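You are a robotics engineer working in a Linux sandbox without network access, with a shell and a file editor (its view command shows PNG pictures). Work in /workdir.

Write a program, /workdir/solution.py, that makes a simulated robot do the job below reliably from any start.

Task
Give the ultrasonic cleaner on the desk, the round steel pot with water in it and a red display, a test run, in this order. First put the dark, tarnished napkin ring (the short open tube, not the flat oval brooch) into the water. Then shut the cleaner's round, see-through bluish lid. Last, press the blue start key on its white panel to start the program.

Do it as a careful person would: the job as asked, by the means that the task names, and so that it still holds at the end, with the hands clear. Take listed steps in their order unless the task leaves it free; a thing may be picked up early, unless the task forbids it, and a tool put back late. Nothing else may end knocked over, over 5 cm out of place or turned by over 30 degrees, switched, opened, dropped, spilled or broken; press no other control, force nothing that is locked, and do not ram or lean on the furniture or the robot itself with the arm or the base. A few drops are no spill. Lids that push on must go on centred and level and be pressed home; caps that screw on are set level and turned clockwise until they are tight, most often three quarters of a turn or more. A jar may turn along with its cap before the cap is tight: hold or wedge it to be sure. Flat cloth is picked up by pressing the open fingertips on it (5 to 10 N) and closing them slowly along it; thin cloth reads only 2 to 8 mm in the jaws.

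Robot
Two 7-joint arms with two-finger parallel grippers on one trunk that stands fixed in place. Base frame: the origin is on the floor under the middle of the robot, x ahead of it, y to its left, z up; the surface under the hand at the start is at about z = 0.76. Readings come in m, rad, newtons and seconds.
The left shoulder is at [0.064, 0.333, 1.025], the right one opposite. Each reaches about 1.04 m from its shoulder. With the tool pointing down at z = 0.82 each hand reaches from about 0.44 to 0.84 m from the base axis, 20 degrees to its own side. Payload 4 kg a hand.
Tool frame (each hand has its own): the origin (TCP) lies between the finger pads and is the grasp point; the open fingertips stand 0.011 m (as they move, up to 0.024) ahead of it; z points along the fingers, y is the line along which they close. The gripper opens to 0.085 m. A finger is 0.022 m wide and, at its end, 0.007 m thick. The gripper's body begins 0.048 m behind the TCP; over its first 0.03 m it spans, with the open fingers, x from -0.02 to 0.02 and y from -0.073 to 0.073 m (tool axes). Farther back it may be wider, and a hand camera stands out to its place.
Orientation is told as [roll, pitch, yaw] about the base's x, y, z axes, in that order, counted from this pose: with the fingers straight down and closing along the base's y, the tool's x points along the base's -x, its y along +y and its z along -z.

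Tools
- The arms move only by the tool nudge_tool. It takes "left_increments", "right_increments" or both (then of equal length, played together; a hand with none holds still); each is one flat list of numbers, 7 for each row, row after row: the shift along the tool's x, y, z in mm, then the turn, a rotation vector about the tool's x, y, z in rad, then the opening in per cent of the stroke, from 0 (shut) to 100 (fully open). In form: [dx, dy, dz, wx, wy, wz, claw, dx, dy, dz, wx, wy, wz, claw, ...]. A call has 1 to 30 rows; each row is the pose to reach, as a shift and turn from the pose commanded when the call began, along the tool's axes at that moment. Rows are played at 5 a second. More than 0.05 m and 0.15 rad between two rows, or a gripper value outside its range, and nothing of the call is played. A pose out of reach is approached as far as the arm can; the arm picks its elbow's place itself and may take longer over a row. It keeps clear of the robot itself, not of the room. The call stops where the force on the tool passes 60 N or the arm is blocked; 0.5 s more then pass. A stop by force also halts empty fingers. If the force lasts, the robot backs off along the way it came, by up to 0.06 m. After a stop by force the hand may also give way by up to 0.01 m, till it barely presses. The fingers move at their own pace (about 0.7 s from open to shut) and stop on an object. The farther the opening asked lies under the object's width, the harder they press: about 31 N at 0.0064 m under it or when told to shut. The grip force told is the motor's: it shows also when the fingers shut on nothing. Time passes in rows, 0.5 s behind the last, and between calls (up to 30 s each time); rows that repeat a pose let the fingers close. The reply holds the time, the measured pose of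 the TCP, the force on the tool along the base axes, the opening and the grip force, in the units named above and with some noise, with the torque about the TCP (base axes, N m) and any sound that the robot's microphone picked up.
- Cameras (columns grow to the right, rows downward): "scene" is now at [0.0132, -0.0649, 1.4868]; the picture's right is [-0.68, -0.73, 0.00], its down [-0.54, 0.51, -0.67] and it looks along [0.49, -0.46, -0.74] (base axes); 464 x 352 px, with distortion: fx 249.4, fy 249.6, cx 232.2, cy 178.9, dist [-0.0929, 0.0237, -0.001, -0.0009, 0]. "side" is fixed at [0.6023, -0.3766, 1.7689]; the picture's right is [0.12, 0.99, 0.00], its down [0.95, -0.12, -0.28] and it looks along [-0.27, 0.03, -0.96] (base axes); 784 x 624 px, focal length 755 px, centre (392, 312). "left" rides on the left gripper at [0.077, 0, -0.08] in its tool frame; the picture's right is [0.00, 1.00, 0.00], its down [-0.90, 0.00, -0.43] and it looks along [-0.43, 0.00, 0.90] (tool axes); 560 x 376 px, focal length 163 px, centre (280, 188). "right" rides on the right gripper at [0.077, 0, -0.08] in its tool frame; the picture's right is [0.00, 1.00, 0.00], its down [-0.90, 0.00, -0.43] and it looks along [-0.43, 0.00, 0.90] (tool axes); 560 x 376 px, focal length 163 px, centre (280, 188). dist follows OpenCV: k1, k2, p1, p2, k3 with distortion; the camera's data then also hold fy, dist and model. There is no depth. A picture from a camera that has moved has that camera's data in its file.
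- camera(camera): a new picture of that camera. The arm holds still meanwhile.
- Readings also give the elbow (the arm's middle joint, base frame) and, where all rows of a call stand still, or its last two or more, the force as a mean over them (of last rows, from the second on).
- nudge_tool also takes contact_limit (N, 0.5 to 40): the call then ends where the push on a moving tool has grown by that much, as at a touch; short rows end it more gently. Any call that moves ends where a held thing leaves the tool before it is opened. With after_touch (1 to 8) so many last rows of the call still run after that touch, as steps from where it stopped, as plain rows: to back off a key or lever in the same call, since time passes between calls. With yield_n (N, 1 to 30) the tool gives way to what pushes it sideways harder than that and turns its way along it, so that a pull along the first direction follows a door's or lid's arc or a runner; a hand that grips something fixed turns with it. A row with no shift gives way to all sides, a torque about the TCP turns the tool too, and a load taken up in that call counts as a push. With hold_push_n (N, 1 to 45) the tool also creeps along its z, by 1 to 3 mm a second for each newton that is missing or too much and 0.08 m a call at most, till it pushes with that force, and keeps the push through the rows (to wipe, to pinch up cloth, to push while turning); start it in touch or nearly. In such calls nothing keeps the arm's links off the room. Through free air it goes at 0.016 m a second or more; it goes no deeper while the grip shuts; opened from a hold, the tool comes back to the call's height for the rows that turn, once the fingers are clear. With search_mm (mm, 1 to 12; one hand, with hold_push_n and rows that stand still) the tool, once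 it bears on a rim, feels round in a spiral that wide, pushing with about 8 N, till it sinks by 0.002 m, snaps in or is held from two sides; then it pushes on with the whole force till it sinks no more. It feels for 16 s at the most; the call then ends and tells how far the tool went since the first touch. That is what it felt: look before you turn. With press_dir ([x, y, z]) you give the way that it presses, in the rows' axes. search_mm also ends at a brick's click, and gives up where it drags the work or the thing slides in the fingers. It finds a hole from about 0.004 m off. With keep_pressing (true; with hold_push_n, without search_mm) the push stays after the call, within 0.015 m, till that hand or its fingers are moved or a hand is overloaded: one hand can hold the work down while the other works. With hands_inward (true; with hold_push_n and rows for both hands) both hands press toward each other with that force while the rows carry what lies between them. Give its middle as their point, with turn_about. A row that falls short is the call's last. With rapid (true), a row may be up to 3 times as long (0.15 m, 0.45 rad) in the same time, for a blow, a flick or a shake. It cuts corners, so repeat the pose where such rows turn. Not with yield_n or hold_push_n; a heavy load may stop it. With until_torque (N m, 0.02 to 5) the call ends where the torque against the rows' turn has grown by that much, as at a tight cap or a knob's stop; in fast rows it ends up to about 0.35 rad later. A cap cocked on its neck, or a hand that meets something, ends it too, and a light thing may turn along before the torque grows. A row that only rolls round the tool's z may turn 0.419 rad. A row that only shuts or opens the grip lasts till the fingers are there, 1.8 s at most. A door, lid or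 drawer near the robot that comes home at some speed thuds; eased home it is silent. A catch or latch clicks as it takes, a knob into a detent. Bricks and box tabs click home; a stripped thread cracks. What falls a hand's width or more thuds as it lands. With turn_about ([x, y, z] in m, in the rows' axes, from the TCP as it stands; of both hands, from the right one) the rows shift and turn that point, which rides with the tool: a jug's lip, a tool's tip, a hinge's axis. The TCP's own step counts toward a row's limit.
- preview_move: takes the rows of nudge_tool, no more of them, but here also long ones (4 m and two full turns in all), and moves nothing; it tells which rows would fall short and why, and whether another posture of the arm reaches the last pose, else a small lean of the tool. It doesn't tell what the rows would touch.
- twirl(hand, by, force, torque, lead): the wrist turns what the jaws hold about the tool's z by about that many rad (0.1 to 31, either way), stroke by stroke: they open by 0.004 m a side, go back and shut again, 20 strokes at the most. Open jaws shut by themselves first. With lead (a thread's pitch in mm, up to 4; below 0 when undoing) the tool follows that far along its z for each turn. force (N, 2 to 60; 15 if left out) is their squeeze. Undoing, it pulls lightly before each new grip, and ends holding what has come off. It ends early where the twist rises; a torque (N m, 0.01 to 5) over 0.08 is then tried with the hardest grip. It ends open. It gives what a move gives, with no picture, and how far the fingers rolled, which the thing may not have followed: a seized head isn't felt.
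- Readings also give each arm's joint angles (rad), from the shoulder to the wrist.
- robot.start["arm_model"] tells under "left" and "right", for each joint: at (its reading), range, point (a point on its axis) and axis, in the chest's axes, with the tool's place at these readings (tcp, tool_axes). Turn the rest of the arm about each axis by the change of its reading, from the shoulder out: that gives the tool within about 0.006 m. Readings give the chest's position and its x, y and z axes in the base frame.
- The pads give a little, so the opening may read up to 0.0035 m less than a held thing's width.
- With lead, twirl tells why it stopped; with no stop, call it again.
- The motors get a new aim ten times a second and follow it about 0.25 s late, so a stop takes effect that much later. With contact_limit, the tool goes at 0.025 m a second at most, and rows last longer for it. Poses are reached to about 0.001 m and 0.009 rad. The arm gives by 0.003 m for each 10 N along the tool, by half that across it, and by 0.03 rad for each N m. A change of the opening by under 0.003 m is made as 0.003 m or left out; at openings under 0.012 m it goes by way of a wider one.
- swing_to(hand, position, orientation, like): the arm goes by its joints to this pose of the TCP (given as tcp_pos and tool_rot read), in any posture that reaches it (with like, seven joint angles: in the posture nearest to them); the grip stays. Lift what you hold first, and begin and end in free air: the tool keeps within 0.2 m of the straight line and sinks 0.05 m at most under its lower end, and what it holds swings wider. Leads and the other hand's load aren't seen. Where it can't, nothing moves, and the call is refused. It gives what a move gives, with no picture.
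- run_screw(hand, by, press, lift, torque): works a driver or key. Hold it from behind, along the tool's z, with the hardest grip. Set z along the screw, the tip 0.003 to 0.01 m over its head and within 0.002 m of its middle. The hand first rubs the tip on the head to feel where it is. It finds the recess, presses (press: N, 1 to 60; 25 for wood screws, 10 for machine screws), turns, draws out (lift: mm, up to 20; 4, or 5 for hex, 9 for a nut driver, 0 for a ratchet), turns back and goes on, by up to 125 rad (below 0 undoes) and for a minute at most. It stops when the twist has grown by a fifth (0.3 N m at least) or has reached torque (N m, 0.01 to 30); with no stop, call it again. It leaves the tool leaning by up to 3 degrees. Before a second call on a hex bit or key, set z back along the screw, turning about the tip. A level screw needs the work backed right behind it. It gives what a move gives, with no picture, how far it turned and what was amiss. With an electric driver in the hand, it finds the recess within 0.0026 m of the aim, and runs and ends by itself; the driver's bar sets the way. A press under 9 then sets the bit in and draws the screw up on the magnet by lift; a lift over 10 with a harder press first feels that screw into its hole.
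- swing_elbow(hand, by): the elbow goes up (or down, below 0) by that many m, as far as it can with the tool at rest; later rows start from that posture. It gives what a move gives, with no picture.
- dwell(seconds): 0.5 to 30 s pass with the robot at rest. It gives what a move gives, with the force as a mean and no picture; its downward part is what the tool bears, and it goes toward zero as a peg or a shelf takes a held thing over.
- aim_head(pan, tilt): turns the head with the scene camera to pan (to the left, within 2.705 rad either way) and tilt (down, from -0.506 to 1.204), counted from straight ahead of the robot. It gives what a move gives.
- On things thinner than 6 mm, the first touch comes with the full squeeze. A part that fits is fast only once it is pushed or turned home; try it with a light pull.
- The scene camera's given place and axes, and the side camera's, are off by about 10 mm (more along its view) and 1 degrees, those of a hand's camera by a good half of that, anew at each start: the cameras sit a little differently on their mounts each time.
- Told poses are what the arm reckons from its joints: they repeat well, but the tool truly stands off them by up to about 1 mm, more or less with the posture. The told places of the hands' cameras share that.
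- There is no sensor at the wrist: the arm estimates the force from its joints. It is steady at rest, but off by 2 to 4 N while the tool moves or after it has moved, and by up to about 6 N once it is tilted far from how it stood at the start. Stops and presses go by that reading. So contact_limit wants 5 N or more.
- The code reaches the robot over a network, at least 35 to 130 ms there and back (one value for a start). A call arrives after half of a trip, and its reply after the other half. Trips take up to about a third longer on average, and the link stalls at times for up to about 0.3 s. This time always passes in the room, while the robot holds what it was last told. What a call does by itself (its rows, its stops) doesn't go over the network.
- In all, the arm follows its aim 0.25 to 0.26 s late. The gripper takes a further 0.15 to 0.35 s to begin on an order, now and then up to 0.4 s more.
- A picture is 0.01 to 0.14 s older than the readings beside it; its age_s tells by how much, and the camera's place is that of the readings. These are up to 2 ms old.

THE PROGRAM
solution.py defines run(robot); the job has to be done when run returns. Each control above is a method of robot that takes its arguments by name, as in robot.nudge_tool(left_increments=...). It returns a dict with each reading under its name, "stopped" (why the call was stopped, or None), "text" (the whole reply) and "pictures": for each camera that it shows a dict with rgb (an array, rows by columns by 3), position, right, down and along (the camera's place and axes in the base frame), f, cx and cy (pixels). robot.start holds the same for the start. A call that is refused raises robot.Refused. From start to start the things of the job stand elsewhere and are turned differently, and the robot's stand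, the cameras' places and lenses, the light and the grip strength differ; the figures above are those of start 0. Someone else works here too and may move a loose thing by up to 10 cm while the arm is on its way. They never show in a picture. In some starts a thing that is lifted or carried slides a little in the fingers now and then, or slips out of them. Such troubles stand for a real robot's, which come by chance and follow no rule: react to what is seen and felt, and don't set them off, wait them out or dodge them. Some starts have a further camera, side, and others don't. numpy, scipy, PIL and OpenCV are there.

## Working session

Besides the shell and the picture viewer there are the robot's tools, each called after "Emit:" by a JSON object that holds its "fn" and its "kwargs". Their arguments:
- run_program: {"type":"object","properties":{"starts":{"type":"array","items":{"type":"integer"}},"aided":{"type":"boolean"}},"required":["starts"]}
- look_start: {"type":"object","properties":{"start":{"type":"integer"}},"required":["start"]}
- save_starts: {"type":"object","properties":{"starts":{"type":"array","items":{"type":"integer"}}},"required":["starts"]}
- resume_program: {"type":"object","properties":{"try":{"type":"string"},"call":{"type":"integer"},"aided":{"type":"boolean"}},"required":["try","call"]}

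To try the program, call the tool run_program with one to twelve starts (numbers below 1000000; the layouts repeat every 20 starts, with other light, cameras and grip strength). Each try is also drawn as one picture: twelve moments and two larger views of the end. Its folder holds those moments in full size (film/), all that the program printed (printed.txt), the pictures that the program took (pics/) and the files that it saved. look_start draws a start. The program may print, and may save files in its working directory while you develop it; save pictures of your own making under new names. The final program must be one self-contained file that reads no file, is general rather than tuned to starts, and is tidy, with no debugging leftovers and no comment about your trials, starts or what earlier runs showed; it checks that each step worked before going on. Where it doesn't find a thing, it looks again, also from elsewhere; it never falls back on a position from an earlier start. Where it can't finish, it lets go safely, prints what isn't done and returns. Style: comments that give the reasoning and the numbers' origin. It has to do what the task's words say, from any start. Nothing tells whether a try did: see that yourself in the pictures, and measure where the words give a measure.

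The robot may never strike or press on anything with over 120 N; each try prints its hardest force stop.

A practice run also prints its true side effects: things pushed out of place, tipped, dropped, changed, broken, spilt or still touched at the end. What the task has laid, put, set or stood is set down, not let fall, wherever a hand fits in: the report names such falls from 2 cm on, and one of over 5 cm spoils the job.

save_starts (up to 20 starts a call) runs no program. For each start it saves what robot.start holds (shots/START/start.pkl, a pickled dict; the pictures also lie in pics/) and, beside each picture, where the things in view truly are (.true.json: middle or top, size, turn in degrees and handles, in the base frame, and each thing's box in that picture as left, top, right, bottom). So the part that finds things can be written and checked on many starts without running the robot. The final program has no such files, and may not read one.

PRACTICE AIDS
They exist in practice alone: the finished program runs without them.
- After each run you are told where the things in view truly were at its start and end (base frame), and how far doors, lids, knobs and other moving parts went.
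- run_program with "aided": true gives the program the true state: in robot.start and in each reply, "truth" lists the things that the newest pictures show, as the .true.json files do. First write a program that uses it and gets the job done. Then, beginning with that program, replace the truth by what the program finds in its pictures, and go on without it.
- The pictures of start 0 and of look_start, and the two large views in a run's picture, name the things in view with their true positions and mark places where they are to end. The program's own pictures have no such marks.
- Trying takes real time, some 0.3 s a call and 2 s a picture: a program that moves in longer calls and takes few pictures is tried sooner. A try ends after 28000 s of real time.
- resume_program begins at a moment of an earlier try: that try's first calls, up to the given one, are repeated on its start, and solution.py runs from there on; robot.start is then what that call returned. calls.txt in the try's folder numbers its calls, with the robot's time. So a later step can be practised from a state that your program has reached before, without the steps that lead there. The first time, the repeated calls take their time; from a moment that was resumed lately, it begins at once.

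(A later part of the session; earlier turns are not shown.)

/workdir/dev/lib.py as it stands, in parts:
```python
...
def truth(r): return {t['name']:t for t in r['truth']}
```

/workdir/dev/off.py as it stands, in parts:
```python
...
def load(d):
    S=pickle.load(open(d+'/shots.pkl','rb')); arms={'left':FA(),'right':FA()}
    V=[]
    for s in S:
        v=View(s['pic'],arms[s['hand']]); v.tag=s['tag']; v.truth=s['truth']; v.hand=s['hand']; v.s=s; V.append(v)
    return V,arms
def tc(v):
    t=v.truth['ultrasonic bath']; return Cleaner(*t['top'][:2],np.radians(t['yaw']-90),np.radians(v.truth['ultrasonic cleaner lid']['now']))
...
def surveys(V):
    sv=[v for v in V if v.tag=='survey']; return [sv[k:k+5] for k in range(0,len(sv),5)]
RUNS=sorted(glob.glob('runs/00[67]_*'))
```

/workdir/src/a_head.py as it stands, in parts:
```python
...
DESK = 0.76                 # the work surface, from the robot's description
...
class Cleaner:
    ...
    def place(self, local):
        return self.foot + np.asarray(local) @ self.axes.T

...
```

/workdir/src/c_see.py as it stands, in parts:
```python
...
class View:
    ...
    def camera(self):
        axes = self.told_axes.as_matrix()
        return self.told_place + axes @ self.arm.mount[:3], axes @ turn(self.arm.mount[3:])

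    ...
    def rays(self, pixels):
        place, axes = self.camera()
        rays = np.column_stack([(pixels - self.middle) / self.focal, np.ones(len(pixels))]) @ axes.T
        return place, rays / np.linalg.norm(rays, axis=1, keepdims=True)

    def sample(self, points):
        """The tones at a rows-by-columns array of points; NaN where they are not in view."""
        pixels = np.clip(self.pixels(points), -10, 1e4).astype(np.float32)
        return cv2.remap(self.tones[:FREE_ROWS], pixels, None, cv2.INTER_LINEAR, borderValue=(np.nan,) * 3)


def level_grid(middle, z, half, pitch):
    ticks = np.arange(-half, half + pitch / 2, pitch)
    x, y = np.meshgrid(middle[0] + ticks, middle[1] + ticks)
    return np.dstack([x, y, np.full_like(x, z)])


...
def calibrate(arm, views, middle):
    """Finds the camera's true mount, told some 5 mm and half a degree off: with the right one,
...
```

```bash
cd /workdir && cat src/c_see.py; cat dev/e4.py dev/c_stub.py dev/off.py dev/t1.py dev/sm.py
```

```text
# ---------------------------------------------------------------- seeing

LIGHT, BLUE, OLIVE = range(3)
FREE_ROWS = 200             # the fingers fill the hand camera's picture from about this row down


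class View:
    """A hand camera's picture. It is read in logarithms, so that differences between two
    places depend neither on the brightness nor on the colour cast."""

    def __init__(self, picture, arm):
        self.arm, self.focal = arm, picture["f"]
        self.middle = np.array([picture["cx"], picture["cy"]]) - 0.5
        self.told_place = np.array(picture["position"])
        self.told_axes = Rotation.from_matrix(np.column_stack([picture[k] for k in ("right", "down", "along")]))
        self.rgb = np.ascontiguousarray(picture["rgb"])
        # The 10 keeps the grain of dark parts from counting as colour.
        r, g, b = np.log(cv2.GaussianBlur(self.rgb.astype(np.float32), (0, 0), 0.6) + 10).transpose(2, 0, 1)
        self.tones = np.dstack([(r + g + b) / 3, b - r, 2 * g - r - b])

    def camera(self):
        axes = self.told_axes.as_matrix()
        return self.told_place + axes @ self.arm.mount[:3], axes @ turn(self.arm.mount[3:])

    def pixels(self, points):
        place, axes = self.camera()
        seen = (points - place) @ axes
        return seen[..., :2] / np.maximum(seen[..., 2:], 1e-6) * self.focal + self.middle

    def rays(self, pixels):
        place, axes = self.camera()
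        rays = np.column_stack([(pixels - self.middle) / self.focal, np.ones(len(pixels))]) @ axes.T
        return place, rays / np.linalg.norm(rays, axis=1, keepdims=True)

    def sample(self, points):
        """The tones at a rows-by-columns array of points; NaN where they are not in view."""
        pixels = np.clip(self.pixels(points), -10, 1e4).astype(np.float32)
        return cv2.remap(self.tones[:FREE_ROWS], pixels, None, cv2.INTER_LINEAR, borderValue=(np.nan,) * 3)


def level_grid(middle, z, half, pitch):
    ticks = np.arange(-half, half + pitch / 2, pitch)
    x, y = np.meshgrid(middle[0] + ticks, middle[1] + ticks)
    return np.dstack([x, y, np.full_like(x, z)])


def circle(count):
    return np.array([heading(angle) for angle in np.arange(count) * 2 * np.pi / count])


def seen_mean(values, least):
    """The mean along the last axis, in which what is out of view is left out, or counts as
    zero once less than the share `least` is in view."""
    count = np.isfinite(values).sum(axis=-1)
    return np.nansum(values, axis=-1) / np.maximum(count, least * values.shape[-1])


def peaks(score, grid, count, apart):
    """The grid's points at the highest local maxima of score."""
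    score = np.nan_to_num(score, nan=-1e3).astype(np.float32)
    rows, columns = np.nonzero((score == cv2.dilate(score, np.ones((apart, apart)))) & (score > 0))
    best = np.argsort(-score[rows, columns])[:count]
    return list(grid[rows[best], columns[best]])


def climb(score, start, steps):
    """Moves to the best of the neighbouring guesses until none is better."""
    moves = np.array(list(itertools.product((0, -1, 1), repeat=len(start)))) * steps
    best = np.array(start, dtype=float)
    for _ in range(12):
        scores = score(best + moves)
        best += moves[scores.argmax()]
        if scores.argmax() == 0:
            break
    return best, scores.max()


def calibrate(arm, views, middle):
    """Finds the camera's true mount, told some 5 mm and half a degree off: with the right one,
    the rays to the same detail in two pictures meet, and mostly on the desk."""
    grid = level_grid(middle, DESK + 0.01, 0.4, 0.0016)
    sift = cv2.SIFT_create(contrastThreshold=0.012)
    details = []
    for view in views:      # seen from straight above, a detail looks alike in all pictures
        pixels = view.pixels(grid).astype(np.float32)
        plan = cv2.remap(cv2.cvtColor(view.rgb, cv2.COLOR_RGB2GRAY), pixels, None, cv2.INTER_CUBIC)
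        usable = cv2.erode(np.isfinite(view.sample(grid)[..., 0]).astype(np.uint8), np.ones((9, 9)))
        spots, looks = sift.detectAndCompute(plan, usable)
        if len(spots) > 10:
            places = grid[0, 0] + 0.0016 * np.array([(*spot.pt, 0.0) for spot in spots])
            details.append((view, places, view.pixels(places), looks))
    pairs = []
    for (one, places1, pixels1, looks1), (two, places2, pixels2, looks2) in itertools.combinations(details, 2):
        matches = np.array([(a.queryIdx, a.trainIdx) for a, b in cv2.BFMatcher().knnMatch(looks1, looks2, 2)
                            if a.distance < 0.75 * b.distance
                            and np.linalg.norm(places1[a.queryIdx] - places2[a.trainIdx]) < 0.04])
        if len(matches):
            pairs.append((one, pixels1[matches[:, 0]], two, pixels2[matches[:, 1]]))
    if sum(len(pair[1]) for pair in pairs) < 60:
        return False

    def misses(mount, desk_weight):
        arm.mount = mount
        parts = [0.2 * mount / np.repeat([0.005, 0.01], 3)]
        for one, pixels1, two, pixels2 in pairs:
            (place1, rays1), (place2, rays2) = one.rays(pixels1), two.rays(pixels2)
            base = place2 - place1
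            scale = np.hypot(*(np.linalg.norm(np.cross(rays, base), axis=1) for rays in (rays1, rays2)))
            parts.append(one.focal * (np.cross(rays1, rays2) @ base) / scale)      # in pixels
            apart = (rays1 * (DESK - place1[2]) / rays1[:, 2:] - rays2 * (DESK - place2[2]) / rays2[:, 2:] - base)
            parts.append(desk_weight * (apart @ base) / np.linalg.norm(base))
        return np.concatenate(parts)

    mount = arm.mount
    # The desk is brought in once the rays meet; a pixel covers about 1/400 m of it.
    for tolerance, desk_weight in ((2.0, 0.0), (0.5, 0.0), (0.5, 300.0), (0.25, 300.0)):
        mount = least_squares(misses, mount, loss="cauchy", f_scale=tolerance, x_scale=0.01, args=(desk_weight,)).x
    arm.mount = mount
    return True


def box_outline(middle, half):
    """Points round a level rectangle, and the way out of it at each."""
    along = np.linspace(-0.7, 0.7, 5)
    ways = np.repeat(circle(4).round(), len(along), axis=0)
    return middle + (ways + np.cross(UP, ways) * np.tile(along, 4)[:, None]) * [*half, 0.0], ways


def lid_outline(angle):
    ways = circle(36) @ lid_axes(angle).T
    return HINGE + LID_MIDDLE * lid_axes(angle)[:, 0] + LID_RADIUS * ways, ways


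def outline_score(views, poses, outline, tone, gap):
    """For each pose (x, y, facing): how clearly, from -1 to 1, the tone is higher just inside
    the outline than just outside. No single point counts for much, so a glint cannot lead."""
    points, ways = outline
    axes = Rotation.from_rotvec(poses[:, 2:] * UP).as_matrix().transpose(0, 2, 1)
    feet = np.column_stack([poses[:, :2], np.full(len(poses), DESK)])[:, None]
    inner, outer = feet + (points - gap * ways) @ axes, feet + (points + gap * ways) @ axes
    steps = [(view.sample(inner) - view.sample(outer))[..., tone] for view in views]
    return seen_mean(np.tanh(np.hstack(steps) / 0.6), 0.4)


def cleaner_score(views, poses, lid, gap):
    """The blue key on its white panel, and the lid's blue disc or the bright rim of the open pot."""
    key = outline_score(views, poses, box_outline(KEY, KEY_HALF), BLUE, gap)
    disc = outline_score(views, poses, lid_outline(lid), BLUE, gap)
    if lid < 1.0:
        return (key + disc) / 2
    ways = circle(36)
    rim = outline_score(views, poses, (RIM_TOP * UP + RIM_OUT * ways, ways), LIGHT if gap < 0.004 else BLUE, gap)
    if gap < 0.004:
        rim = (rim + outline_score(views, poses, (RIM_TOP * UP + RIM_IN * ways, -ways), LIGHT, gap)) / 2
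        return (key + 2 * rim + 0.5 * disc) / 3.5
    return (key + rim + disc + outline_score(views, poses, box_outline(PANEL, PANEL_HALF), LIGHT, gap)) / 4


def blue_spots(view, z, count):
    """Places at this height that are bluer than what is round them, the size of the key or the cap."""
    grid = level_grid(view.camera()[0], z, 0.6, 0.004)
    blue = view.sample(grid)[..., BLUE]
    known = np.nan_to_num(blue)
    spot = cv2.GaussianBlur(known, (0, 0), 1.5) - cv2.GaussianBlur(known, (0, 0), 5)
    return peaks(spot + 0 * blue, grid, count, 7)


def fit_cleaner(views, guess, gaps=(0.006, 0.003, 0.002)):
    """The cleaner's pose, fitted from a guess with ever finer steps, and how well it fits."""
    pose = guess.pose
    for gap in gaps:
        for step in (gap / 2, gap / 6):
            pose, score = climb(lambda poses: cleaner_score(views, poses, guess.lid, gap), pose,
                                step * np.array([1, 1, 10]))
    return Cleaner(*pose, guess.lid), score


def spot_cleaner(views, lid=LID_OPEN):
    """The cleaner, wherever it is: every blue spot is tried as its key, facing every way."""
    found = []
    for view in views:
        facings = np.radians(np.arange(0, 360, 6))
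        key_from_axis = Rotation.from_rotvec(facings[:, None] * UP).apply(KEY)[:, :2]
        for spot in blue_spots(view, DESK + KEY[2], 10):
            poses = np.column_stack([spot[:2] - key_from_axis, facings])
            scores = cleaner_score([view], poses, lid, 0.007)
            found.append((scores.max(), poses[scores.argmax()]))
    found.sort(key=lambda entry: -entry[0])
    fits = [fit_cleaner(views, Cleaner(*pose, lid), (0.007,)) for _, pose in found[:4]]
    return max(fits, key=lambda fit: fit[1], default=(None, 0.0))


def lid_angle(views, cleaner):
    """The angle at which the lid's blue disc is seen best, and how well."""
    angles = np.radians(np.arange(0, 106, 1.5))
    scores = [outline_score(views, cleaner.pose[None], lid_outline(angle), BLUE, 0.003)[0] for angle in angles]
    return angles[np.argmax(scores)], max(scores)


def find_bottle(views):
    """The bottle, by its round blue cap, or None."""
    ways = circle(24)
    cap = BOTTLE_TOP * UP + CAP_RADIUS * ways, ways

    def score(places):
        return outline_score(views, np.column_stack([places, np.zeros(len(places))]), cap, BLUE, 0.004)

    fits = [climb(score, spot[:2], 0.002) for view in views for spot in blue_spots(view, DESK + BOTTLE_TOP, 6)]
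    place, best = max(fits, key=lambda fit: fit[1], default=(None, 0.0))
    return at_height(place, DESK), best

def true_cleaner():
    t=TRUTH['ultrasonic bath']; return Cleaner(*t['top'][:2],np.radians(t['yaw']-90),np.radians(TRUTH['ultrasonic cleaner lid']['now']))
def survey(arm,cl):
    TAG[0]='survey'
    t=cl.place([0.06,0,0.06])
    for tw,lean,sw in((0,0.45,0),(1.4,0.15,0.25),(0.5,0.0,-0.1),(-1.4,0.15,-0.25),(-0.5,0.3,0.25)): arm.look_at(t,tw,lean,sw)
def run(robot):
    robot=Spy(robot)
    try: job(robot)
    except Unfinished as e: print('UNF',e)
    finally: pickle.dump(SHOTS,open('shots.pkl','wb'))
def job(robot):
    arms=[Arm(robot,h) for h in('left','right')]
    TAG[0]='home'
    for a in sorted(arms,key=lambda a:a.sign*a.pos[1]): a.swing(*a.home())
    for a in arms: a.look()
    cl=true_cleaner(); ring=at_height(TRUTH['napkin ring']['centre'],DESK)
    arm=min(arms,key=lambda a:max(np.linalg.norm(p-a.shoulder) for p in(ring,cl.place([0,0,0.065]))))
    survey(arm,cl)
    for attempt in range(5):
        TAG[0]='ring'; arm.look_at(ring,lean=0.1)
        cl=true_cleaner(); bottle=np.array(TRUTH['silver cleaner bottle']['centre']); ring=at_height(TRUTH['napkin ring']['centre'],DESK)
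        pos,axes,side=plan_pick(arm,ring,cl,bottle,lambda p:0)
        arm.aimed_opening=WALL_OPENING; TAG[0]='hover'
        top=at_height(pos,TRAVEL); arm.travel(top,arm.within_reach(top,axes)); arm.go(pos+0.10*UP,axes); arm.look(); arm.go(pos+0.055*UP,axes); TAG[0]='hover2'; arm.look()
        if np.linalg.norm((ring-TRUTH['napkin ring']['centre'])[:2])>0.002: print('MOVED',ring,TRUTH['napkin ring']['centre']); continue
        TAG[0]='down'; arm.go(pos,axes,step=0.005,contact_limit=7); arm.grip(0.0); w=arm.opening; TAG[0]='held'; 
        held=(ring-arm.pos)@arm.axes
        arm.go(at_height(arm.pos,0.95)); arm.look()
        print(arm.hand,'lean %.2f w %.4f %.4f'%(lean_of(axes),w,arm.opening),'held',held,'true',(TRUTH['napkin ring']['centre']-arm.pos)@arm.axes,TRUTH['napkin ring']['tilt'])
        if arm.opening<0.003: print('LOST'); continue
        pos,axes=plan_set_down(arm,np.array([0,side*WALL_MIDDLE,tip_ahead(0.01)+TIP_LIFT]),cl,bottle)
        TAG[0]='carry'; path=arm.line((arm.pos,arm.axes),(at_height(pos,0.95),axes)); room=clearance(path,0.007,cl,bottle)
        arm.play(path); arm.look()
        if arm.opening<0.003: print('LOST'); continue
        TAG[0]='set'; arm.go(pos+0.02*UP,axes,step=0.005,contact_limit=7); arm.go(pos-0.012*UP,axes,step=0.002,contact_limit=5)
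        print('room %.3f %.3f lean %.2f dz %.4f w %.4f'%(room,clearance(shaft(arm,pos,axes),RELEASE_OPENING,cl,bottle),lean_of(axes),arm.pos[2]-pos[2],arm.opening))
        arm.grip(RELEASE_OPENING); arm.go(arm.pos+0.04*UP,step=0.01); TAG[0]='inpot'; arm.look_at(cl.place([0,0,0.08]),arm.twist(arm.pos,arm.axes),0.0)
        print('ring',cl.local(np.array(TRUTH['napkin ring']['centre'])),TRUTH['napkin ring']['tilt']); break
    a2,slant=plan_lid(arms,cl)
    if a2 is not arm: arm.park()
    arm=a2; survey(arm,cl); cl=true_cleaner(); TAG[0]='knob'
    pos,axes=knob_pose(cl,cl.lid,slant); arm.aimed_opening=0.04; pre=pos-0.06*axes[:,2]
    arm.travel(at_height(pre,TRAVEL),axes); arm.go(pre,axes); arm.look(); arm.go(pos,axes,step=0.005,contact_limit=7); arm.grip(0.016); w=arm.opening
    TAG[0]='arc'; arm.play([knob_pose(cl,a,slant) for a in np.radians(np.r_[np.arange(102,8,-4),np.arange(7,4,-1.5),np.arange(3,-0.5,-0.3)])])
    w2=arm.opening; arm.grip(0.04); arm.go(arm.pos-0.05*arm.axes[:,2]); TAG[0]='shut'
    arm.look_at(cl.place([0.04,0,0.1]),arm.twist(arm.pos,arm.axes),0.1); c2=true_cleaner(); print(arm.hand,'slant %.2f w %.4f %.4f lid'%(slant,w,w2),c2.lid,'moved',c2.pose-cl.pose); cl=c2
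    pos,axes=plan_press(arm,cl,bottle); arm.aimed_opening=0.0; TAG[0]='key0'
    top=at_height(pos,TRAVEL); arm.travel(top,arm.within_reach(top,axes)); arm.go(pos+0.04*UP,axes); arm.go(pos+0.012*UP,axes,step=0.005,contact_limit=7); arm.look()
    TAG[0]='key1'; arm.go(pos-0.012*UP,axes,step=0.002,contact_limit=8); dz=arm.pos[2]-pos[2]; arm.go(pos+0.012*UP,axes); arm.look(); arm.look()
    print('key dz %.4f'%dz); TAG[0]='end'; arm.park()
import pickle
np.set_printoptions(precision=4,suppress=True,linewidth=200)
SHOTS=[]; TRUTH={}
class View:
    def __init__(s,pic,arm): SHOTS.append(dict(pic=pic,hand=arm.hand,tag=TAG[0],truth=dict(TRUTH),pos=arm.pos,axes=arm.axes,opening=arm.opening))
TAG=['']
class Spy:
    def __init__(s,r): s.r=r; s.start=r.start; s.Refused=r.Refused; s.up(r.start)
    def up(s,r):
        for t in r.get('truth') or []: TRUTH[t['name']]=t
        return r
    def __getattr__(s,n):
        def f(**k):
            r=s.up(getattr(s.r,n)(**k))
            x=[l for l in r['text'].split('\n') if l.startswith('heard')]
            if (r['stopped'] and TAG[0] not in('set','key1')) or (x and TAG[0]!='key1') or 'left the' in (r['stopped'] or ''): print('   [%s]'%TAG[0],(r['stopped'] or '')[:70],x)
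            return r
        return f
import pickle,glob,time,sys
exec(open('src/a_head.py').read()); exec(open('src/c_see.py').read())
np.set_printoptions(precision=3,suppress=True,linewidth=200)
class FA:
    def __init__(s): s.mount=np.zeros(6)
def load(d):
    S=pickle.load(open(d+'/shots.pkl','rb')); arms={'left':FA(),'right':FA()}
    V=[]
    for s in S:
        v=View(s['pic'],arms[s['hand']]); v.tag=s['tag']; v.truth=s['truth']; v.hand=s['hand']; v.s=s; V.append(v)
    return V,arms
def tc(v):
    t=v.truth['ultrasonic bath']; return Cleaner(*t['top'][:2],np.radians(t['yaw']-90),np.radians(v.truth['ultrasonic cleaner lid']['now']))
def err(c,t): d=c.pose-t.pose; return np.array([d[0]*1e3,d[1]*1e3,np.degrees(wrap(d[2]))]).round(1)
def surveys(V):
    sv=[v for v in V if v.tag=='survey']; return [sv[k:k+5] for k in range(0,len(sv),5)]
RUNS=sorted(glob.glob('runs/00[67]_*'))
exec(open('dev/off.py').read())
M={}
for d in RUNS:
    V,arms=load(d); t0=time.time()
    c,sc=spot_cleaner(V[:2]); print(d[5:],'coarse',err(c,tc(V[0])),'%.2f'%sc,'%.1fs'%(time.time()-t0))
    for sv in surveys(V):
        a=sv[0].arm; a.mount=np.zeros(6); c0,s0=fit_cleaner(sv,c); t0=time.time(); ok=calibrate(a,sv,c.place([0.1,-0.15,0])); t1=time.time(); c1,s1=fit_cleaner(sv,c)
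        b,sb=find_bottle(sv); la,sl=lid_angle(sv,c1)
        print('   ',sv[0].hand[0],ok,(a.mount*1e3).round(1),'raw',err(c0,tc(sv[-1])),'cal',err(c1,tc(sv[-1])),'%.2f'%s1,'bottle',((b-sv[-1].truth['silver cleaner bottle']['centre'])[:2]*1e3).round(),'%.2f'%sb,'lid %.0f %.2f'%(np.degrees(la),sl),'%.1f %.1f'%(t1-t0,time.time()-t1))
        M[d,sv[0].hand]=a.mount
pickle.dump(M,open('dev/mounts.pkl','wb'))
import pickle,cv2,numpy as np,sys
S=pickle.load(open(sys.argv[1]+'/shots.pkl','rb'))
ids=list(map(int,sys.argv[2:])) or range(len(S))
ims=[S[i]['pic']['rgb'][...,::-1].copy() for i in ids]
for i,im in zip(ids,ims): cv2.putText(im,str(i),(5,20),0,0.7,(0,255,255),2)
ims=[cv2.resize(im,(560,376)) for im in ims]
while len(ims)%3: ims.append(ims[0]*0)
cv2.imwrite('dev/m.png',np.vstack([np.hstack(ims[k:k+3]) for k in range(0,len(ims),3)]))
```

```bash
cd /workdir && python3 dev/t1.py 2>&1 | tail -40; python3 dev/sm.py runs/007_start9 0 1 2 3 4 5 6 7 8; python3 -c "
import pickle
S=pickle.load(open('runs/007_start9/shots.pkl','rb'))
print([(i,s['tag'],s['hand'][0]) for i,s in enumerate(S)])
for k,v in S[0]['truth'].items(): print(k,v)
print(S[0]['pic'].keys())
"
```

```text
006_start1 coarse [ 3.6 -1.2 -0.3] 0.42 0.1s
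    r True [-5.7  4.6  8.3 -8.9  5.5 -7.2] raw [11.1 -1.5 -1. ] cal [1.7 1.  0.5] 0.48 bottle [2. 2.] 0.91 lid 104 0.59 0.5 0.1
    r True [-5.3  2.5 14.1 -9.6  5.4 -8. ] raw [10.7 -1.5  0. ] cal [1.2 1.7 0.7] 0.54 bottle [4. 4.] 0.91 lid 105 0.57 0.6 0.1
006_start12 coarse [-0.3 -4.7 -1. ] 0.59 0.1s
    l True [ -5.6   8.  -17.6  -1.5  -5.5   8.8] raw [ 1.9 -5.4  1.9] cal [-0.1 -0.4 -0.1] 0.21 bottle [-3. -0.] 0.89 lid 105 0.40 0.5 0.1
    r True [  2.7   1.6  -0.4 -12.1  -6.7   0.4] raw [ 3.5  4.6 -0.3] cal [0.  2.  0.7] 0.43 bottle [3. 2.] 0.95 lid 105 0.43 0.6 0.1
006_start15 coarse [-3.3 11.6 -1. ] 0.33 0.1s
    l True [ -0.5   3.8 -12.1  -8.1   6.7   0.6] raw [3.7 2.5 2.3] cal [0.2 1.5 1.1] 0.62 bottle [2. 0.] 0.91 lid 102 0.63 0.7 0.1
    r True [-9.3  7.  -4.1  8.2  4.4  9.6] raw [ 5.5 -3.4 -0.5] cal [ 0.3 -0.4 -0.2] 0.46 bottle [-2.  0.] 0.95 lid 105 0.54 0.8 0.1
007_start10 coarse [ 113.5 -245.3  101.3] 0.32 0.1s
    r True [-0.2 -1.9 -0.9 -2.1 -2.3  3.4] raw [ 112.  -239.    93.6] cal [ 112.  -238.5   93.5] 0.05 bottle [1. 0.] 0.93 lid 9 0.07 0.4 0.1
    r True [-0.  -3.  -1.1 -4.4 -1.3 -1.1] raw [ 111.5 -241.5   93.9] cal [ 116.1 -229.8   96.4] 0.02 bottle [ 1. -0.] 0.46 lid 14 0.05 0.4 0.1
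007_start11 coarse [-0.4 -2.   1. ] 0.44 0.1s
    r True [-4.2  1.4  1.1  3.  -2.6  5.5] raw [ 3.1 -2.9 -0.5] cal [ 0.3 -0.2  0.3] 0.51 bottle [-1.  1.] 0.90 lid 105 0.57 0.6 0.1
    r True [-4.3 -0.  13.7  7.1 -1.2  4. ] raw [ 2.4 -3.4 -0.4] cal [0.6 1.3 1.7] 0.27 bottle [6. 6.] 0.91 lid 104 0.24 0.6 0.1
007_start14 coarse [-0.9 -1.4 -0.3] 0.52 0.1s
    r True [ -0.8  -5.    3.  -12.9  -2.5   4.1] raw [ 2.1 -0.9  0.6] cal [1.3 0.3 0.6] 0.41 bottle [ 1. -1.] 0.94 lid 105 0.56 0.5 0.1
    r True [ -0.6  -2.1  -4.6 -10.9  -2.9   1.1] raw [ 2.1 -0.9  1. ] cal [ 1.8 -0.9  0.9] 0.35 bottle [-1. -3.] 0.93 lid 102 0.48 0.4 0.1
007_start18 coarse [-4.7 -2.5 -0.3] 0.51 0.1s
    r True [-2.8  1.2 -0.6  7.3 -0.1  1.9] raw [ 0.9 -5.5 -0.2] cal [ 0.9 -0.5  0.7] 0.27 bottle [-4. -3.] 0.90 lid 105 0.34 0.7 0.1
    r True [-2.3 -2.1  5.8  3.8  0.6 -3.1] raw [ 0.9 -5.5 -0.4] cal [ 2.8 -1.   0.6] 0.49 bottle [2. 1.] 0.91 lid 105 0.54 0.7 0.1
007_start6 coarse [-4.8 -3.4  0.3] 0.49 0.1s
    l True [-6.2 -3.3 -2.4  3.1  3.  14. ] raw [-4.8 -2.6  0.6] cal [ 0.5 -3.1 -0.8] 0.31 bottle [-4. -0.] 0.86 lid 102 0.57 0.5 0.1
    r True [-4.3 -4.1 16.  -5.5  0.   1.5] raw [ 4.4 -3.9 -0.9] cal [0.5 2.1 1.9] 0.33 bottle [4. 2.] 0.93 lid 105 0.26 0.6 0.1
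007_start7 coarse [  90.4 -229.8  113.3] 0.30 0.0s
    r True [  3.1  -3.9 -12.8   1.9  -6.1  -7.5] raw [  80.9 -224.7  110.9] cal [  88.2 -231.7  115.5] 0.06 bottle [-4.  1.] 0.91 lid 82 0.10 0.6 0.1
    r True [  3.6  -3.8 -11.    3.2  -6.  -10.9] raw [  86.9 -227.8  109.1] cal [  84.9 -227.8  112.3] 0.05 bottle [-3.  0.] 0.91 lid 78 0.09 0.6 0.1
007_start8 coarse [-3.7 -4.8 -0.3] 0.49 0.1s
    l True [ -1.2   7.  -11.1  14.6   0.2  -1.8] raw [ 0.3 -0.3  0.4] cal [0.8 2.2 2.5] 0.22 bottle [-4. -2.] 0.89 lid 16 0.14 0.4 0.1
    r True [  0.7   4.3  -1.2   1.2 -14.7   6.4] raw [ 4.8 -0.3  0.3] cal [1.  0.4 0.6] 0.56 bottle [-1. -1.] 0.95 lid 105 0.49 0.5 0.1
007_start9 coarse [ 118.9 -259.5  100. ] 0.28 0.1s
    r True [-3.3  1.4 -5.1 -4.   5.6 -7.2] raw [ 113.6 -256.6  100.7] cal [ 117.4 -258.5  100.6] 0.04 bottle [-3. -1.] 0.89 lid 46 0.04 0.4 0.1
    r True [-4.5  0.2  3.6 -1.   3.7  8.6] raw [ 106.9 -253.8  105.1] cal [ 102.6 -249.6  105.6] 0.06 bottle [2. 0.] 0.90 lid 48 0.04 0.4 0.1
[(0, 'home', 'l'), (1, 'home', 'r'), (2, 'survey', 'r'), (3, 'survey', 'r'), (4, 'survey', 'r'), (5, 'survey', 'r'), (6, 'survey', 'r'), (7, 'ring', 'r'), (8, 'hover', 'r'), (9, 'hover2', 'r'), (10, 'held', 'r'), (11, 'ring', 'r'), (12, 'hover', 'r'), (13, 'hover2', 'r'), (14, 'held', 'r'), (15, 'carry', 'r'), (16, 'inpot', 'r'), (17, 'survey', 'r'), (18, 'survey', 'r'), (19, 'survey', 'r'), (20, 'survey', 'r'), (21, 'survey', 'r'), (22, 'knob', 'r'), (23, 'shut', 'r'), (24, 'key0', 'r'), (25, 'key1', 'r'), (26, 'key1', 'r')]
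napkin ring {'name': 'napkin ring', 'centre': [0.507, -0.224, 0.773], 'size': [0.044, 0.044, 0.025], 'yaw': 78.0, 'tilt': 0, 'foot_top_z': [0.76, 0.785]}
ultrasonic bath {'name': 'ultrasonic bath', 'top': [0.46, -0.474, 0.825], 'size': [0.08, 0.08], 'yaw': 180.0}
ultrasonic cleaner lid {'name': 'ultrasonic cleaner lid', 'centre': [0.46, -0.559, 0.954], 'handles': [[0.46, -0.594, 0.984], [0.46, -0.594, 0.984]], 'moves': 'turns', 'axis': [1.0, 0.0, 0.0], 'pivot': [0.46, -0.54, 0.888], 'now': 105.0, 'shut_open': [0.0, 105.0]}
ultrasonic cleaner start key {'name': 'ultrasonic cleaner start key', 'centre': [0.428, -0.396, 0.823], 'handles': [[0.428, -0.396, 0.826]], 'moves': 'slides', 'axis': [0.0, 0.0, -1.0], 'now': -0.0, 'shut_open': [0.0, 0.003]}
silver cleaner cap {'name': 'silver cleaner cap', 'centre': [0.315, -0.394, 0.881], 'size': [0.031, 0.031, 0.015], 'yaw': 180.0, 'tilt': 0, 'foot_top_z': [0.873, 0.888]}
ultrasonic cleaner {'name': 'ultrasonic cleaner', 'centre': [0.46, -0.458, 0.823], 'size': [0.124, 0.157, 0.125], 'yaw': 180.0, 'tilt': 0, 'foot_top_z': [0.76, 0.885]}
ultrasonic cleaner plug {'name': 'ultrasonic cleaner plug', 'centre': [0.46, -0.662, 0.827], 'size': [0.036, 0.04, 0.043], 'yaw': -180.0, 'tilt': 90, 'foot_top_z': [0.807, 0.847]}
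silver cleaner bottle {'name': 'silver cleaner bottle', 'centre': [0.315, -0.394, 0.823], 'size': [0.052, 0.052, 0.125], 'yaw': 180.0, 'tilt': 0, 'foot_top_z': [0.76, 0.885]}
ultrasonic cleaner cord {'name': 'ultrasonic cleaner cord', 'centre': [0.454, -0.599, 0.769], 'corners': [[0.43, -0.534, 0.775], [0.461, -0.653, 0.783], [0.461, -0.653, 0.783], [0.43, -0.534, 0.775]], 'top_z': 0.797}
brooch {'name': 'brooch', 'centre': [0.4, -0.274, 0.767], 'size': [0.049, 0.038, 0.014], 'yaw': 90.0, 'tilt': 0, 'foot_top_z': [0.76, 0.774]}
cell charger plug {'name': 'cell charger plug', 'centre': [0.72, -0.662, 0.827], 'size': [0.036, 0.04, 0.043], 'yaw': -180.0, 'tilt': 90, 'foot_top_z': [0.807, 0.847]}
cell charger {'name': 'cell charger', 'centre': [0.72, -0.489, 0.774], 'size': [0.09, 0.13, 0.028], 'yaw': 180.0, 'tilt': 0, 'foot_top_z': [0.76, 0.788]}
rechargeable cell {'name': 'rechargeable cell', 'centre': [0.693, -0.314, 0.77], 'size': [0.014, 0.014, 0.05], 'yaw': 180.0, 'tilt': 90, 'foot_top_z': [0.762, 0.778]}
cell charger cord {'name': 'cell charger cord', 'centre': [0.726, -0.612, 0.769], 'corners': [[0.72, -0.557, 0.77], [0.721, -0.653, 0.775], [0.722, -0.654, 0.783], [0.72, -0.557, 0.77]], 'top_z': 0.797}
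dict_keys(['position', 'right', 'down', 'along', 'f', 'cx', 'cy', 'age_s', 'rgb'])
```

View /workdir/dev/m.png

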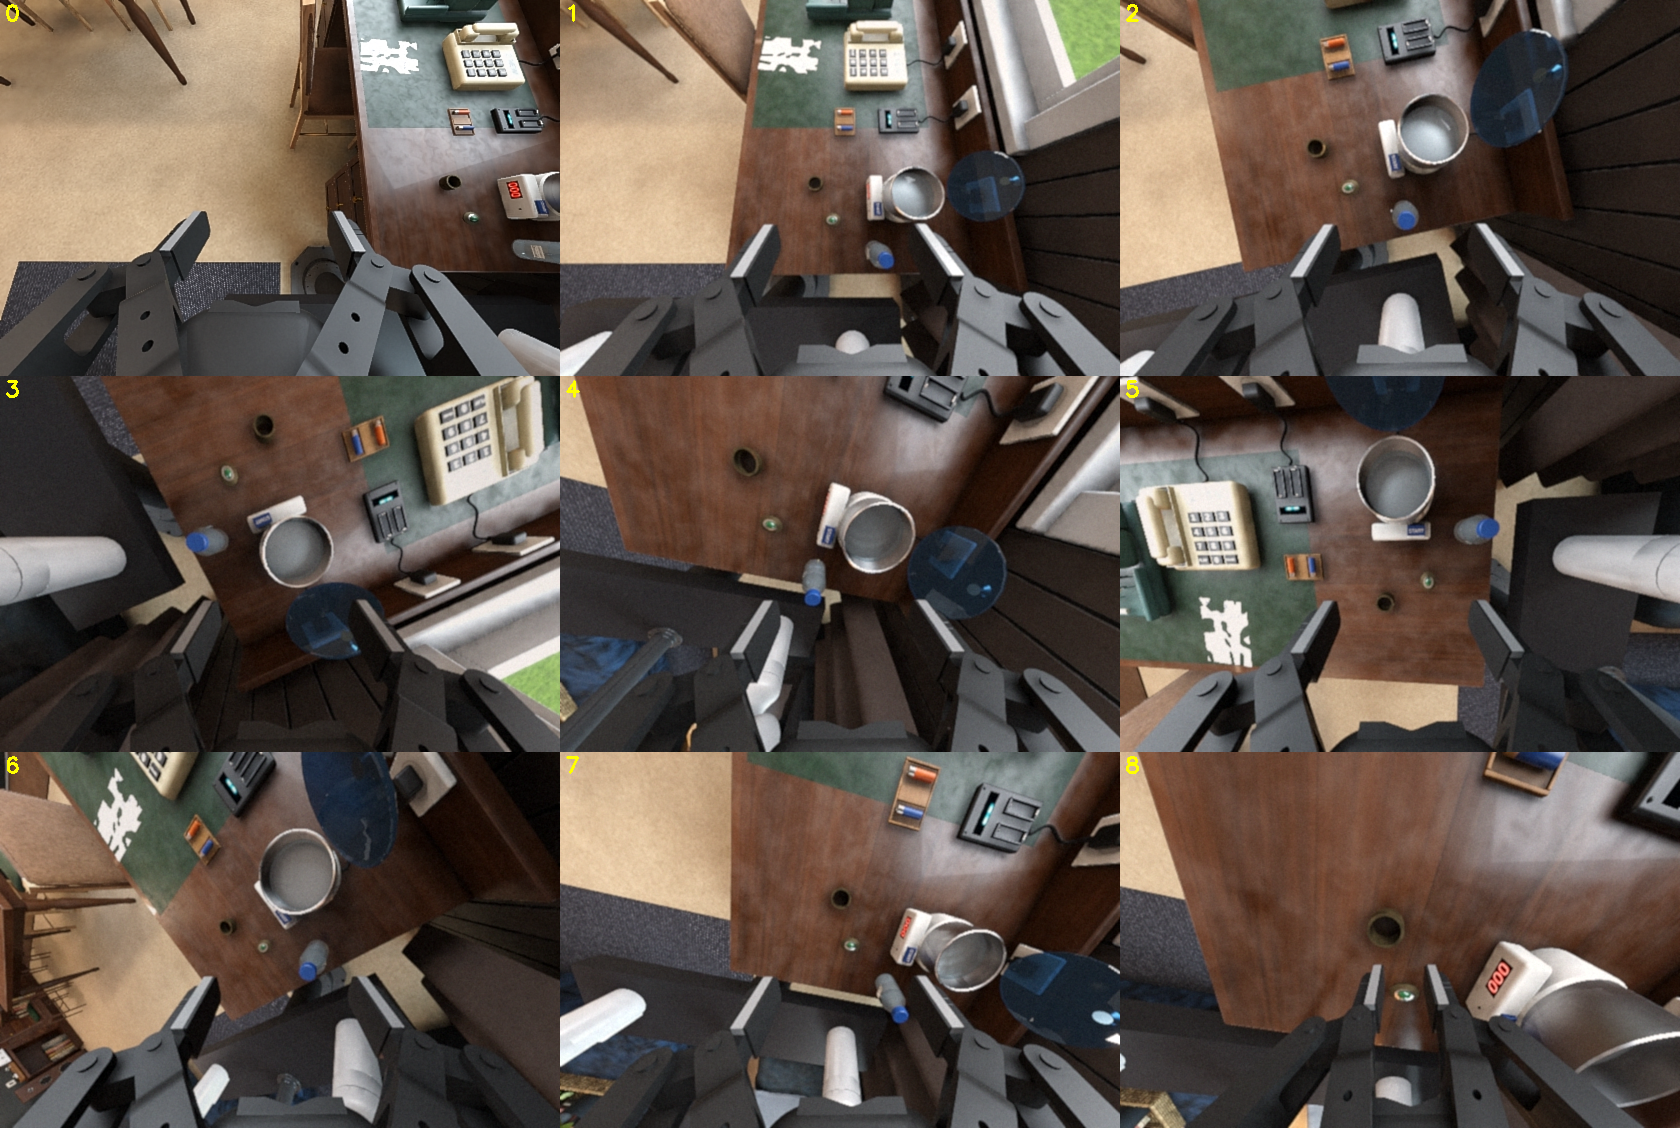

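```bash
cd /workdir && cat > dev/t2.py <<'E'
exec(open('dev/off.py').read())
from scipy.optimize import minimize
def matches(views,middle):
    grid = level_grid(middle, DESK + 0.0, 0.4, 0.0016)
    sift = cv2.SIFT_create(contrastThreshold=0.012)
    details=[]
    for view in views:
        pixels = view.pixels(grid).astype(np.float32)
        plan = cv2.remap(cv2.cvtColor(view.rgb, cv2.COLOR_RGB2GRAY), pixels, None, cv2.INTER_CUBIC)
        usable = cv2.erode(np.isfinite(view.sample(grid)[..., 0]).astype(np.uint8), np.ones((9, 9)))
        spots, looks = sift.detectAndCompute(plan, usable)
        places = grid[0, 0] + 0.0016 * np.array([(*spot.pt, 0.0) for spot in spots])
        details.append((view, places, view.pixels(places), looks))
    pairs = []
    for (one, places1, pixels1, looks1), (two, places2, pixels2, looks2) in itertools.combinations(details, 2):
        m = np.array([(a.queryIdx, a.trainIdx) for a, b in cv2.BFMatcher().knnMatch(looks1, looks2, 2)
                            if a.distance < 0.75 * b.distance and np.linalg.norm(places1[a.queryIdx] - places2[a.trainIdx]) < 0.04])
        if len(m): pairs.append((one, pixels1[m[:, 0]], two, pixels2[m[:, 1]]))
    return pairs
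def tri(one,p1,two,p2):
    (o1,r1),(o2,r2)=one.rays(p1),two.rays(p2); b=o2-o1; n=np.cross(r1,r2); nn=(n*n).sum(1)
    t1=(np.cross(b,r2)*n).sum(1)/nn; t2=(np.cross(b,r1)*n).sum(1)/nn
    A=o1+r1*t1[:,None]; B=o2+r2*t2[:,None]
    return (A+B)/2,np.linalg.norm(A-B,axis=1),np.linalg.norm(b)
for d in RUNS:
    V,arms=load(d)
    for sv in surveys(V):
        a=sv[0].arm; a.mount=np.zeros(6); c=tc(sv[-1]); calibrate(a,sv,c.place([0.1,-0.15,0]))
        P=matches(sv,c.place([0.1,-0.15,0])); T=[tri(*p) for p in P]
        z=np.concatenate([t[0][t[1]<0.002,2] for t in T if t[2]>0.1])-DESK
        print(d[5:],sv[0].hand[0],(a.mount*1e3).round(1),[len(p[1]) for p in P],np.histogram(z*1e3,np.arange(-22,31,4))[0])
    print([ (v.camera()[0]).round(2) for v in sv])
E
python3 dev/t2.py
```

```text
006_start1 r [-5.6  4.9  7.  -9.   5.3 -6.9] [151, 95, 97, 64, 73, 158, 80, 75, 26, 45] [ 0  1  3  7 29 71 13 15 11 15  8  5  4]
006_start1 r [-5.3  2.7 14.1 -9.3  5.2 -6.9] [151, 114, 102, 72, 85, 167, 102, 70, 29, 40] [ 1  0  0  0 24 54  6  6  7 15  5  1  1]
[array([ 0.6 , -0.07,  1.16]), array([ 0.66, -0.08,  1.15]), array([0.65, 0.01, 1.15]), array([ 0.65, -0.03,  1.15]), array([ 0.69, -0.16,  1.15])]
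006_start12 l [ -5.    8.5 -16.3   0.1  -6.1   6.3] [60, 30, 25, 78, 31, 38, 36, 29, 11, 8] [ 0  0  0  2  8 12  4  7  5  9  7  3  0]
006_start12 r [  2.7   1.9  -1.  -11.9  -7.2   2.3] [146, 127, 113, 62, 86, 204, 94, 94, 39, 43] [ 0  0  2  3 12 41 23 11  9 27 10  2  2]
[array([ 0.61, -0.02,  1.18]), array([ 0.64, -0.02,  1.17]), array([0.62, 0.06, 1.17]), array([0.61, 0.01, 1.17]), array([ 0.71, -0.1 ,  1.16])]
006_start15 l [ -0.2   4.2 -11.1  -6.5   6.2   0.2] [128, 81, 76, 84, 58, 68, 57, 34, 32, 8] [ 0  0  1  4 18 57 12 10  5 15 11  0  1]
006_start15 r [-9.3  7.5 -4.   9.3  4.2 10.2] [125, 103, 117, 45, 84, 145, 64, 76, 33, 29] [ 0  0  1  2 12 22 12  8 13 23  8  5  3]
[array([ 0.63, -0.04,  1.18]), array([ 0.64, -0.07,  1.17]), array([0.63, 0.03, 1.17]), array([ 0.64, -0.02,  1.17]), array([ 0.74, -0.12,  1.16])]
007_start10 r [ 0.1 -1.5 -1.8 -1.8 -2.6  2.6] [105, 43, 77, 47, 38, 150, 54, 27, 21, 44] [  0   0   1   3  18 100  22  17   5  14  18   3   1]
007_start10 r [-0.1 -2.6 -1.4 -3.5 -1.4 -0.8] [264, 65, 83, 33, 72, 88, 30, 26, 23, 40] [  0   0   0   3  10 119  12   9   4  28  11   1   2]
[array([ 0.55, -0.33,  1.17]), array([ 0.54, -0.31,  1.18]), array([ 0.53, -0.36,  1.15]), array([ 0.42, -0.39,  1.17]), array([ 0.4 , -0.53,  1.16])]
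007_start11 r [-4.2  0.9  3.2  3.2 -2.7  5.9] [135, 86, 96, 58, 76, 194, 89, 63, 29, 42] [ 0  0  3  4 21 54 17  7 12 20 10  5  4]
007_start11 r [-4.3  0.1 12.2  6.5 -1.2  3.8] [141, 85, 92, 58, 70, 190, 88, 72, 22, 33] [ 0  0  2  6 26 49 20 11  5 18  3  7  2]
[array([ 0.57, -0.04,  1.16]), array([ 0.63, -0.04,  1.16]), array([0.62, 0.05, 1.14]), array([0.61, 0.  , 1.16]), array([ 0.67, -0.12,  1.15])]
007_start14 r [ -0.7  -7.   10.4 -13.8  -2.6   4.7] [105, 66, 84, 30, 46, 146, 37, 48, 12, 22] [ 1  0  0  0  0  4 10 12  9  6 17 10  1]
007_start14 r [ -0.6  -3.4  -0.7 -11.6  -2.3  -0.3] [99, 66, 76, 28, 42, 141, 46, 52, 14, 22] [ 0  1  0  2  5  9  5  4  8 21  7  1  2]
[array([ 0.65, -0.04,  1.18]), array([ 0.65, -0.05,  1.17]), array([0.65, 0.03, 1.17]), array([ 0.64, -0.03,  1.17]), array([ 0.74, -0.13,  1.16])]
007_start18 r [-2.8  0.9  1.1  7.3 -0.3  2.2] [113, 23, 72, 60, 25, 135, 87, 18, 5, 32] [ 0  1  5  7 10 11  4  5 14 11  5  5  4]
007_start18 r [-2.5 -2.6  9.2  4.5  0.8 -3. ] [111, 22, 80, 49, 36, 117, 50, 27, 13, 25] [ 0  0  0  8 19 22 13 10 11 14  7  3  4]
[array([ 0.57, -0.11,  1.17]), array([ 0.62, -0.11,  1.16]), array([0.66, 0.  , 1.14]), array([ 0.61, -0.07,  1.16]), array([ 0.66, -0.2 ,  1.15])]
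007_start6 l [-6.6 -4.5  2.2  3.   4.7 12.6] [54, 28, 22, 54, 35, 30, 34, 14, 9, 6] [ 0  0  3  7  8  7  8  7  6 14  4  2  0]
007_start6 r [-4.4 -3.8 14.9 -5.4  0.2  1.1] [154, 95, 106, 88, 67, 195, 115, 63, 30, 52] [  0   0   0   7  34 115  23  14   5  20   6   2   1]
[array([ 0.57, -0.04,  1.16]), array([ 0.62, -0.04,  1.15]), array([0.63, 0.06, 1.14]), array([ 0.61, -0.  ,  1.15]), array([ 0.67, -0.12,  1.14])]
007_start7 r [  3.   -2.  -16.1   3.5  -4.8 -11.5] [107, 36, 72, 35, 39, 141, 50, 15, 9, 24] [ 1  1  2  3 19 20 16 13  8 19 13  2  3]
007_start7 r [  3.7  -3.1 -11.    4.   -5.4 -13.2] [117, 27, 73, 35, 42, 150, 55, 35, 11, 37] [ 1  2  0  4 12 30 20 13 10 13 19 11  0]
[array([ 0.37, -0.4 ,  1.19]), array([ 0.42, -0.42,  1.18]), array([ 0.54, -0.36,  1.16]), array([ 0.42, -0.39,  1.18]), array([ 0.39, -0.53,  1.16])]
007_start8 l [ -1.1   7.5 -13.4  14.5   0.2  -2.9] [81, 38, 29, 79, 53, 27, 49, 26, 17, 9] [ 0  0  2  9 19 14 11 12 11 21  5  2  3]
007_start8 r [  0.8   4.8  -2.7   1.5 -14.6   5.9] [227, 181, 145, 98, 133, 234, 104, 101, 49, 52] [  0   0   1   2  24 108  25  17  12  23  15   2   1]
[array([ 0.61, -0.02,  1.18]), array([ 0.64, -0.02,  1.17]), array([0.62, 0.06, 1.17]), array([0.61, 0.01, 1.17]), array([ 0.71, -0.1 ,  1.16])]
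007_start9 r [-3.2  0.4 -1.7 -4.7  4.8 -3.5] [82, 24, 63, 38, 22, 113, 51, 22, 7, 15] [ 0  0  4  7 13 12 14 14 12 20  4  4  1]
007_start9 r [-4.5  1.3  1.  -0.3  3.2 10. ] [94, 21, 82, 37, 31, 148, 41, 15, 9, 31] [ 0  2  3  9  9 21 14  8  9 12  3  1  1]
[array([ 0.37, -0.39,  1.18]), array([ 0.41, -0.42,  1.17]), array([ 0.53, -0.36,  1.15]), array([ 0.43, -0.39,  1.17]), array([ 0.4 , -0.52,  1.16])]
```

```bash
cd /workdir && cat > dev/t3.py <<'E'
exec(open('dev/off.py').read())
M=pickle.load(open('dev/mounts.pkl','rb'))
ims=[]
for d in RUNS:
    V,arms=load(d)
    for h in arms:
        if (d,h) in M: arms[h].mount=M[d,h]
    for v in V:
        if v.tag in sys.argv[1:] and 'napkin ring' in v.truth:
            t=v.truth['napkin ring']; c=np.array(t['centre']); p=v.pixels(c); dist=np.linalg.norm(c-v.camera()[0]); s=163/dist*0.1
            A=np.array([[s/150,0,p[0]-s/2],[0,s/150,p[1]-s/2]])
            im=cv2.warpAffine(v.rgb,A,(150,150),flags=cv2.INTER_CUBIC|cv2.WARP_INVERSE_MAP)[...,::-1].copy()
            im=(255*(im/255.)**0.7).astype(np.uint8)
            cv2.putText(im,'%s %d'%(d[14:],t['tilt']),(2,12),0,0.45,(0,255,255),1); ims.append(im)
while len(ims)%11: ims.append(ims[0]*0)
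cv2.imwrite('dev/m.png',np.vstack([np.hstack(ims[k:k+11]) for k in range(0,len(ims),11)]))
E
python3 dev/t3.py ring hover hover2 inpot
```

```text
(no output)
```

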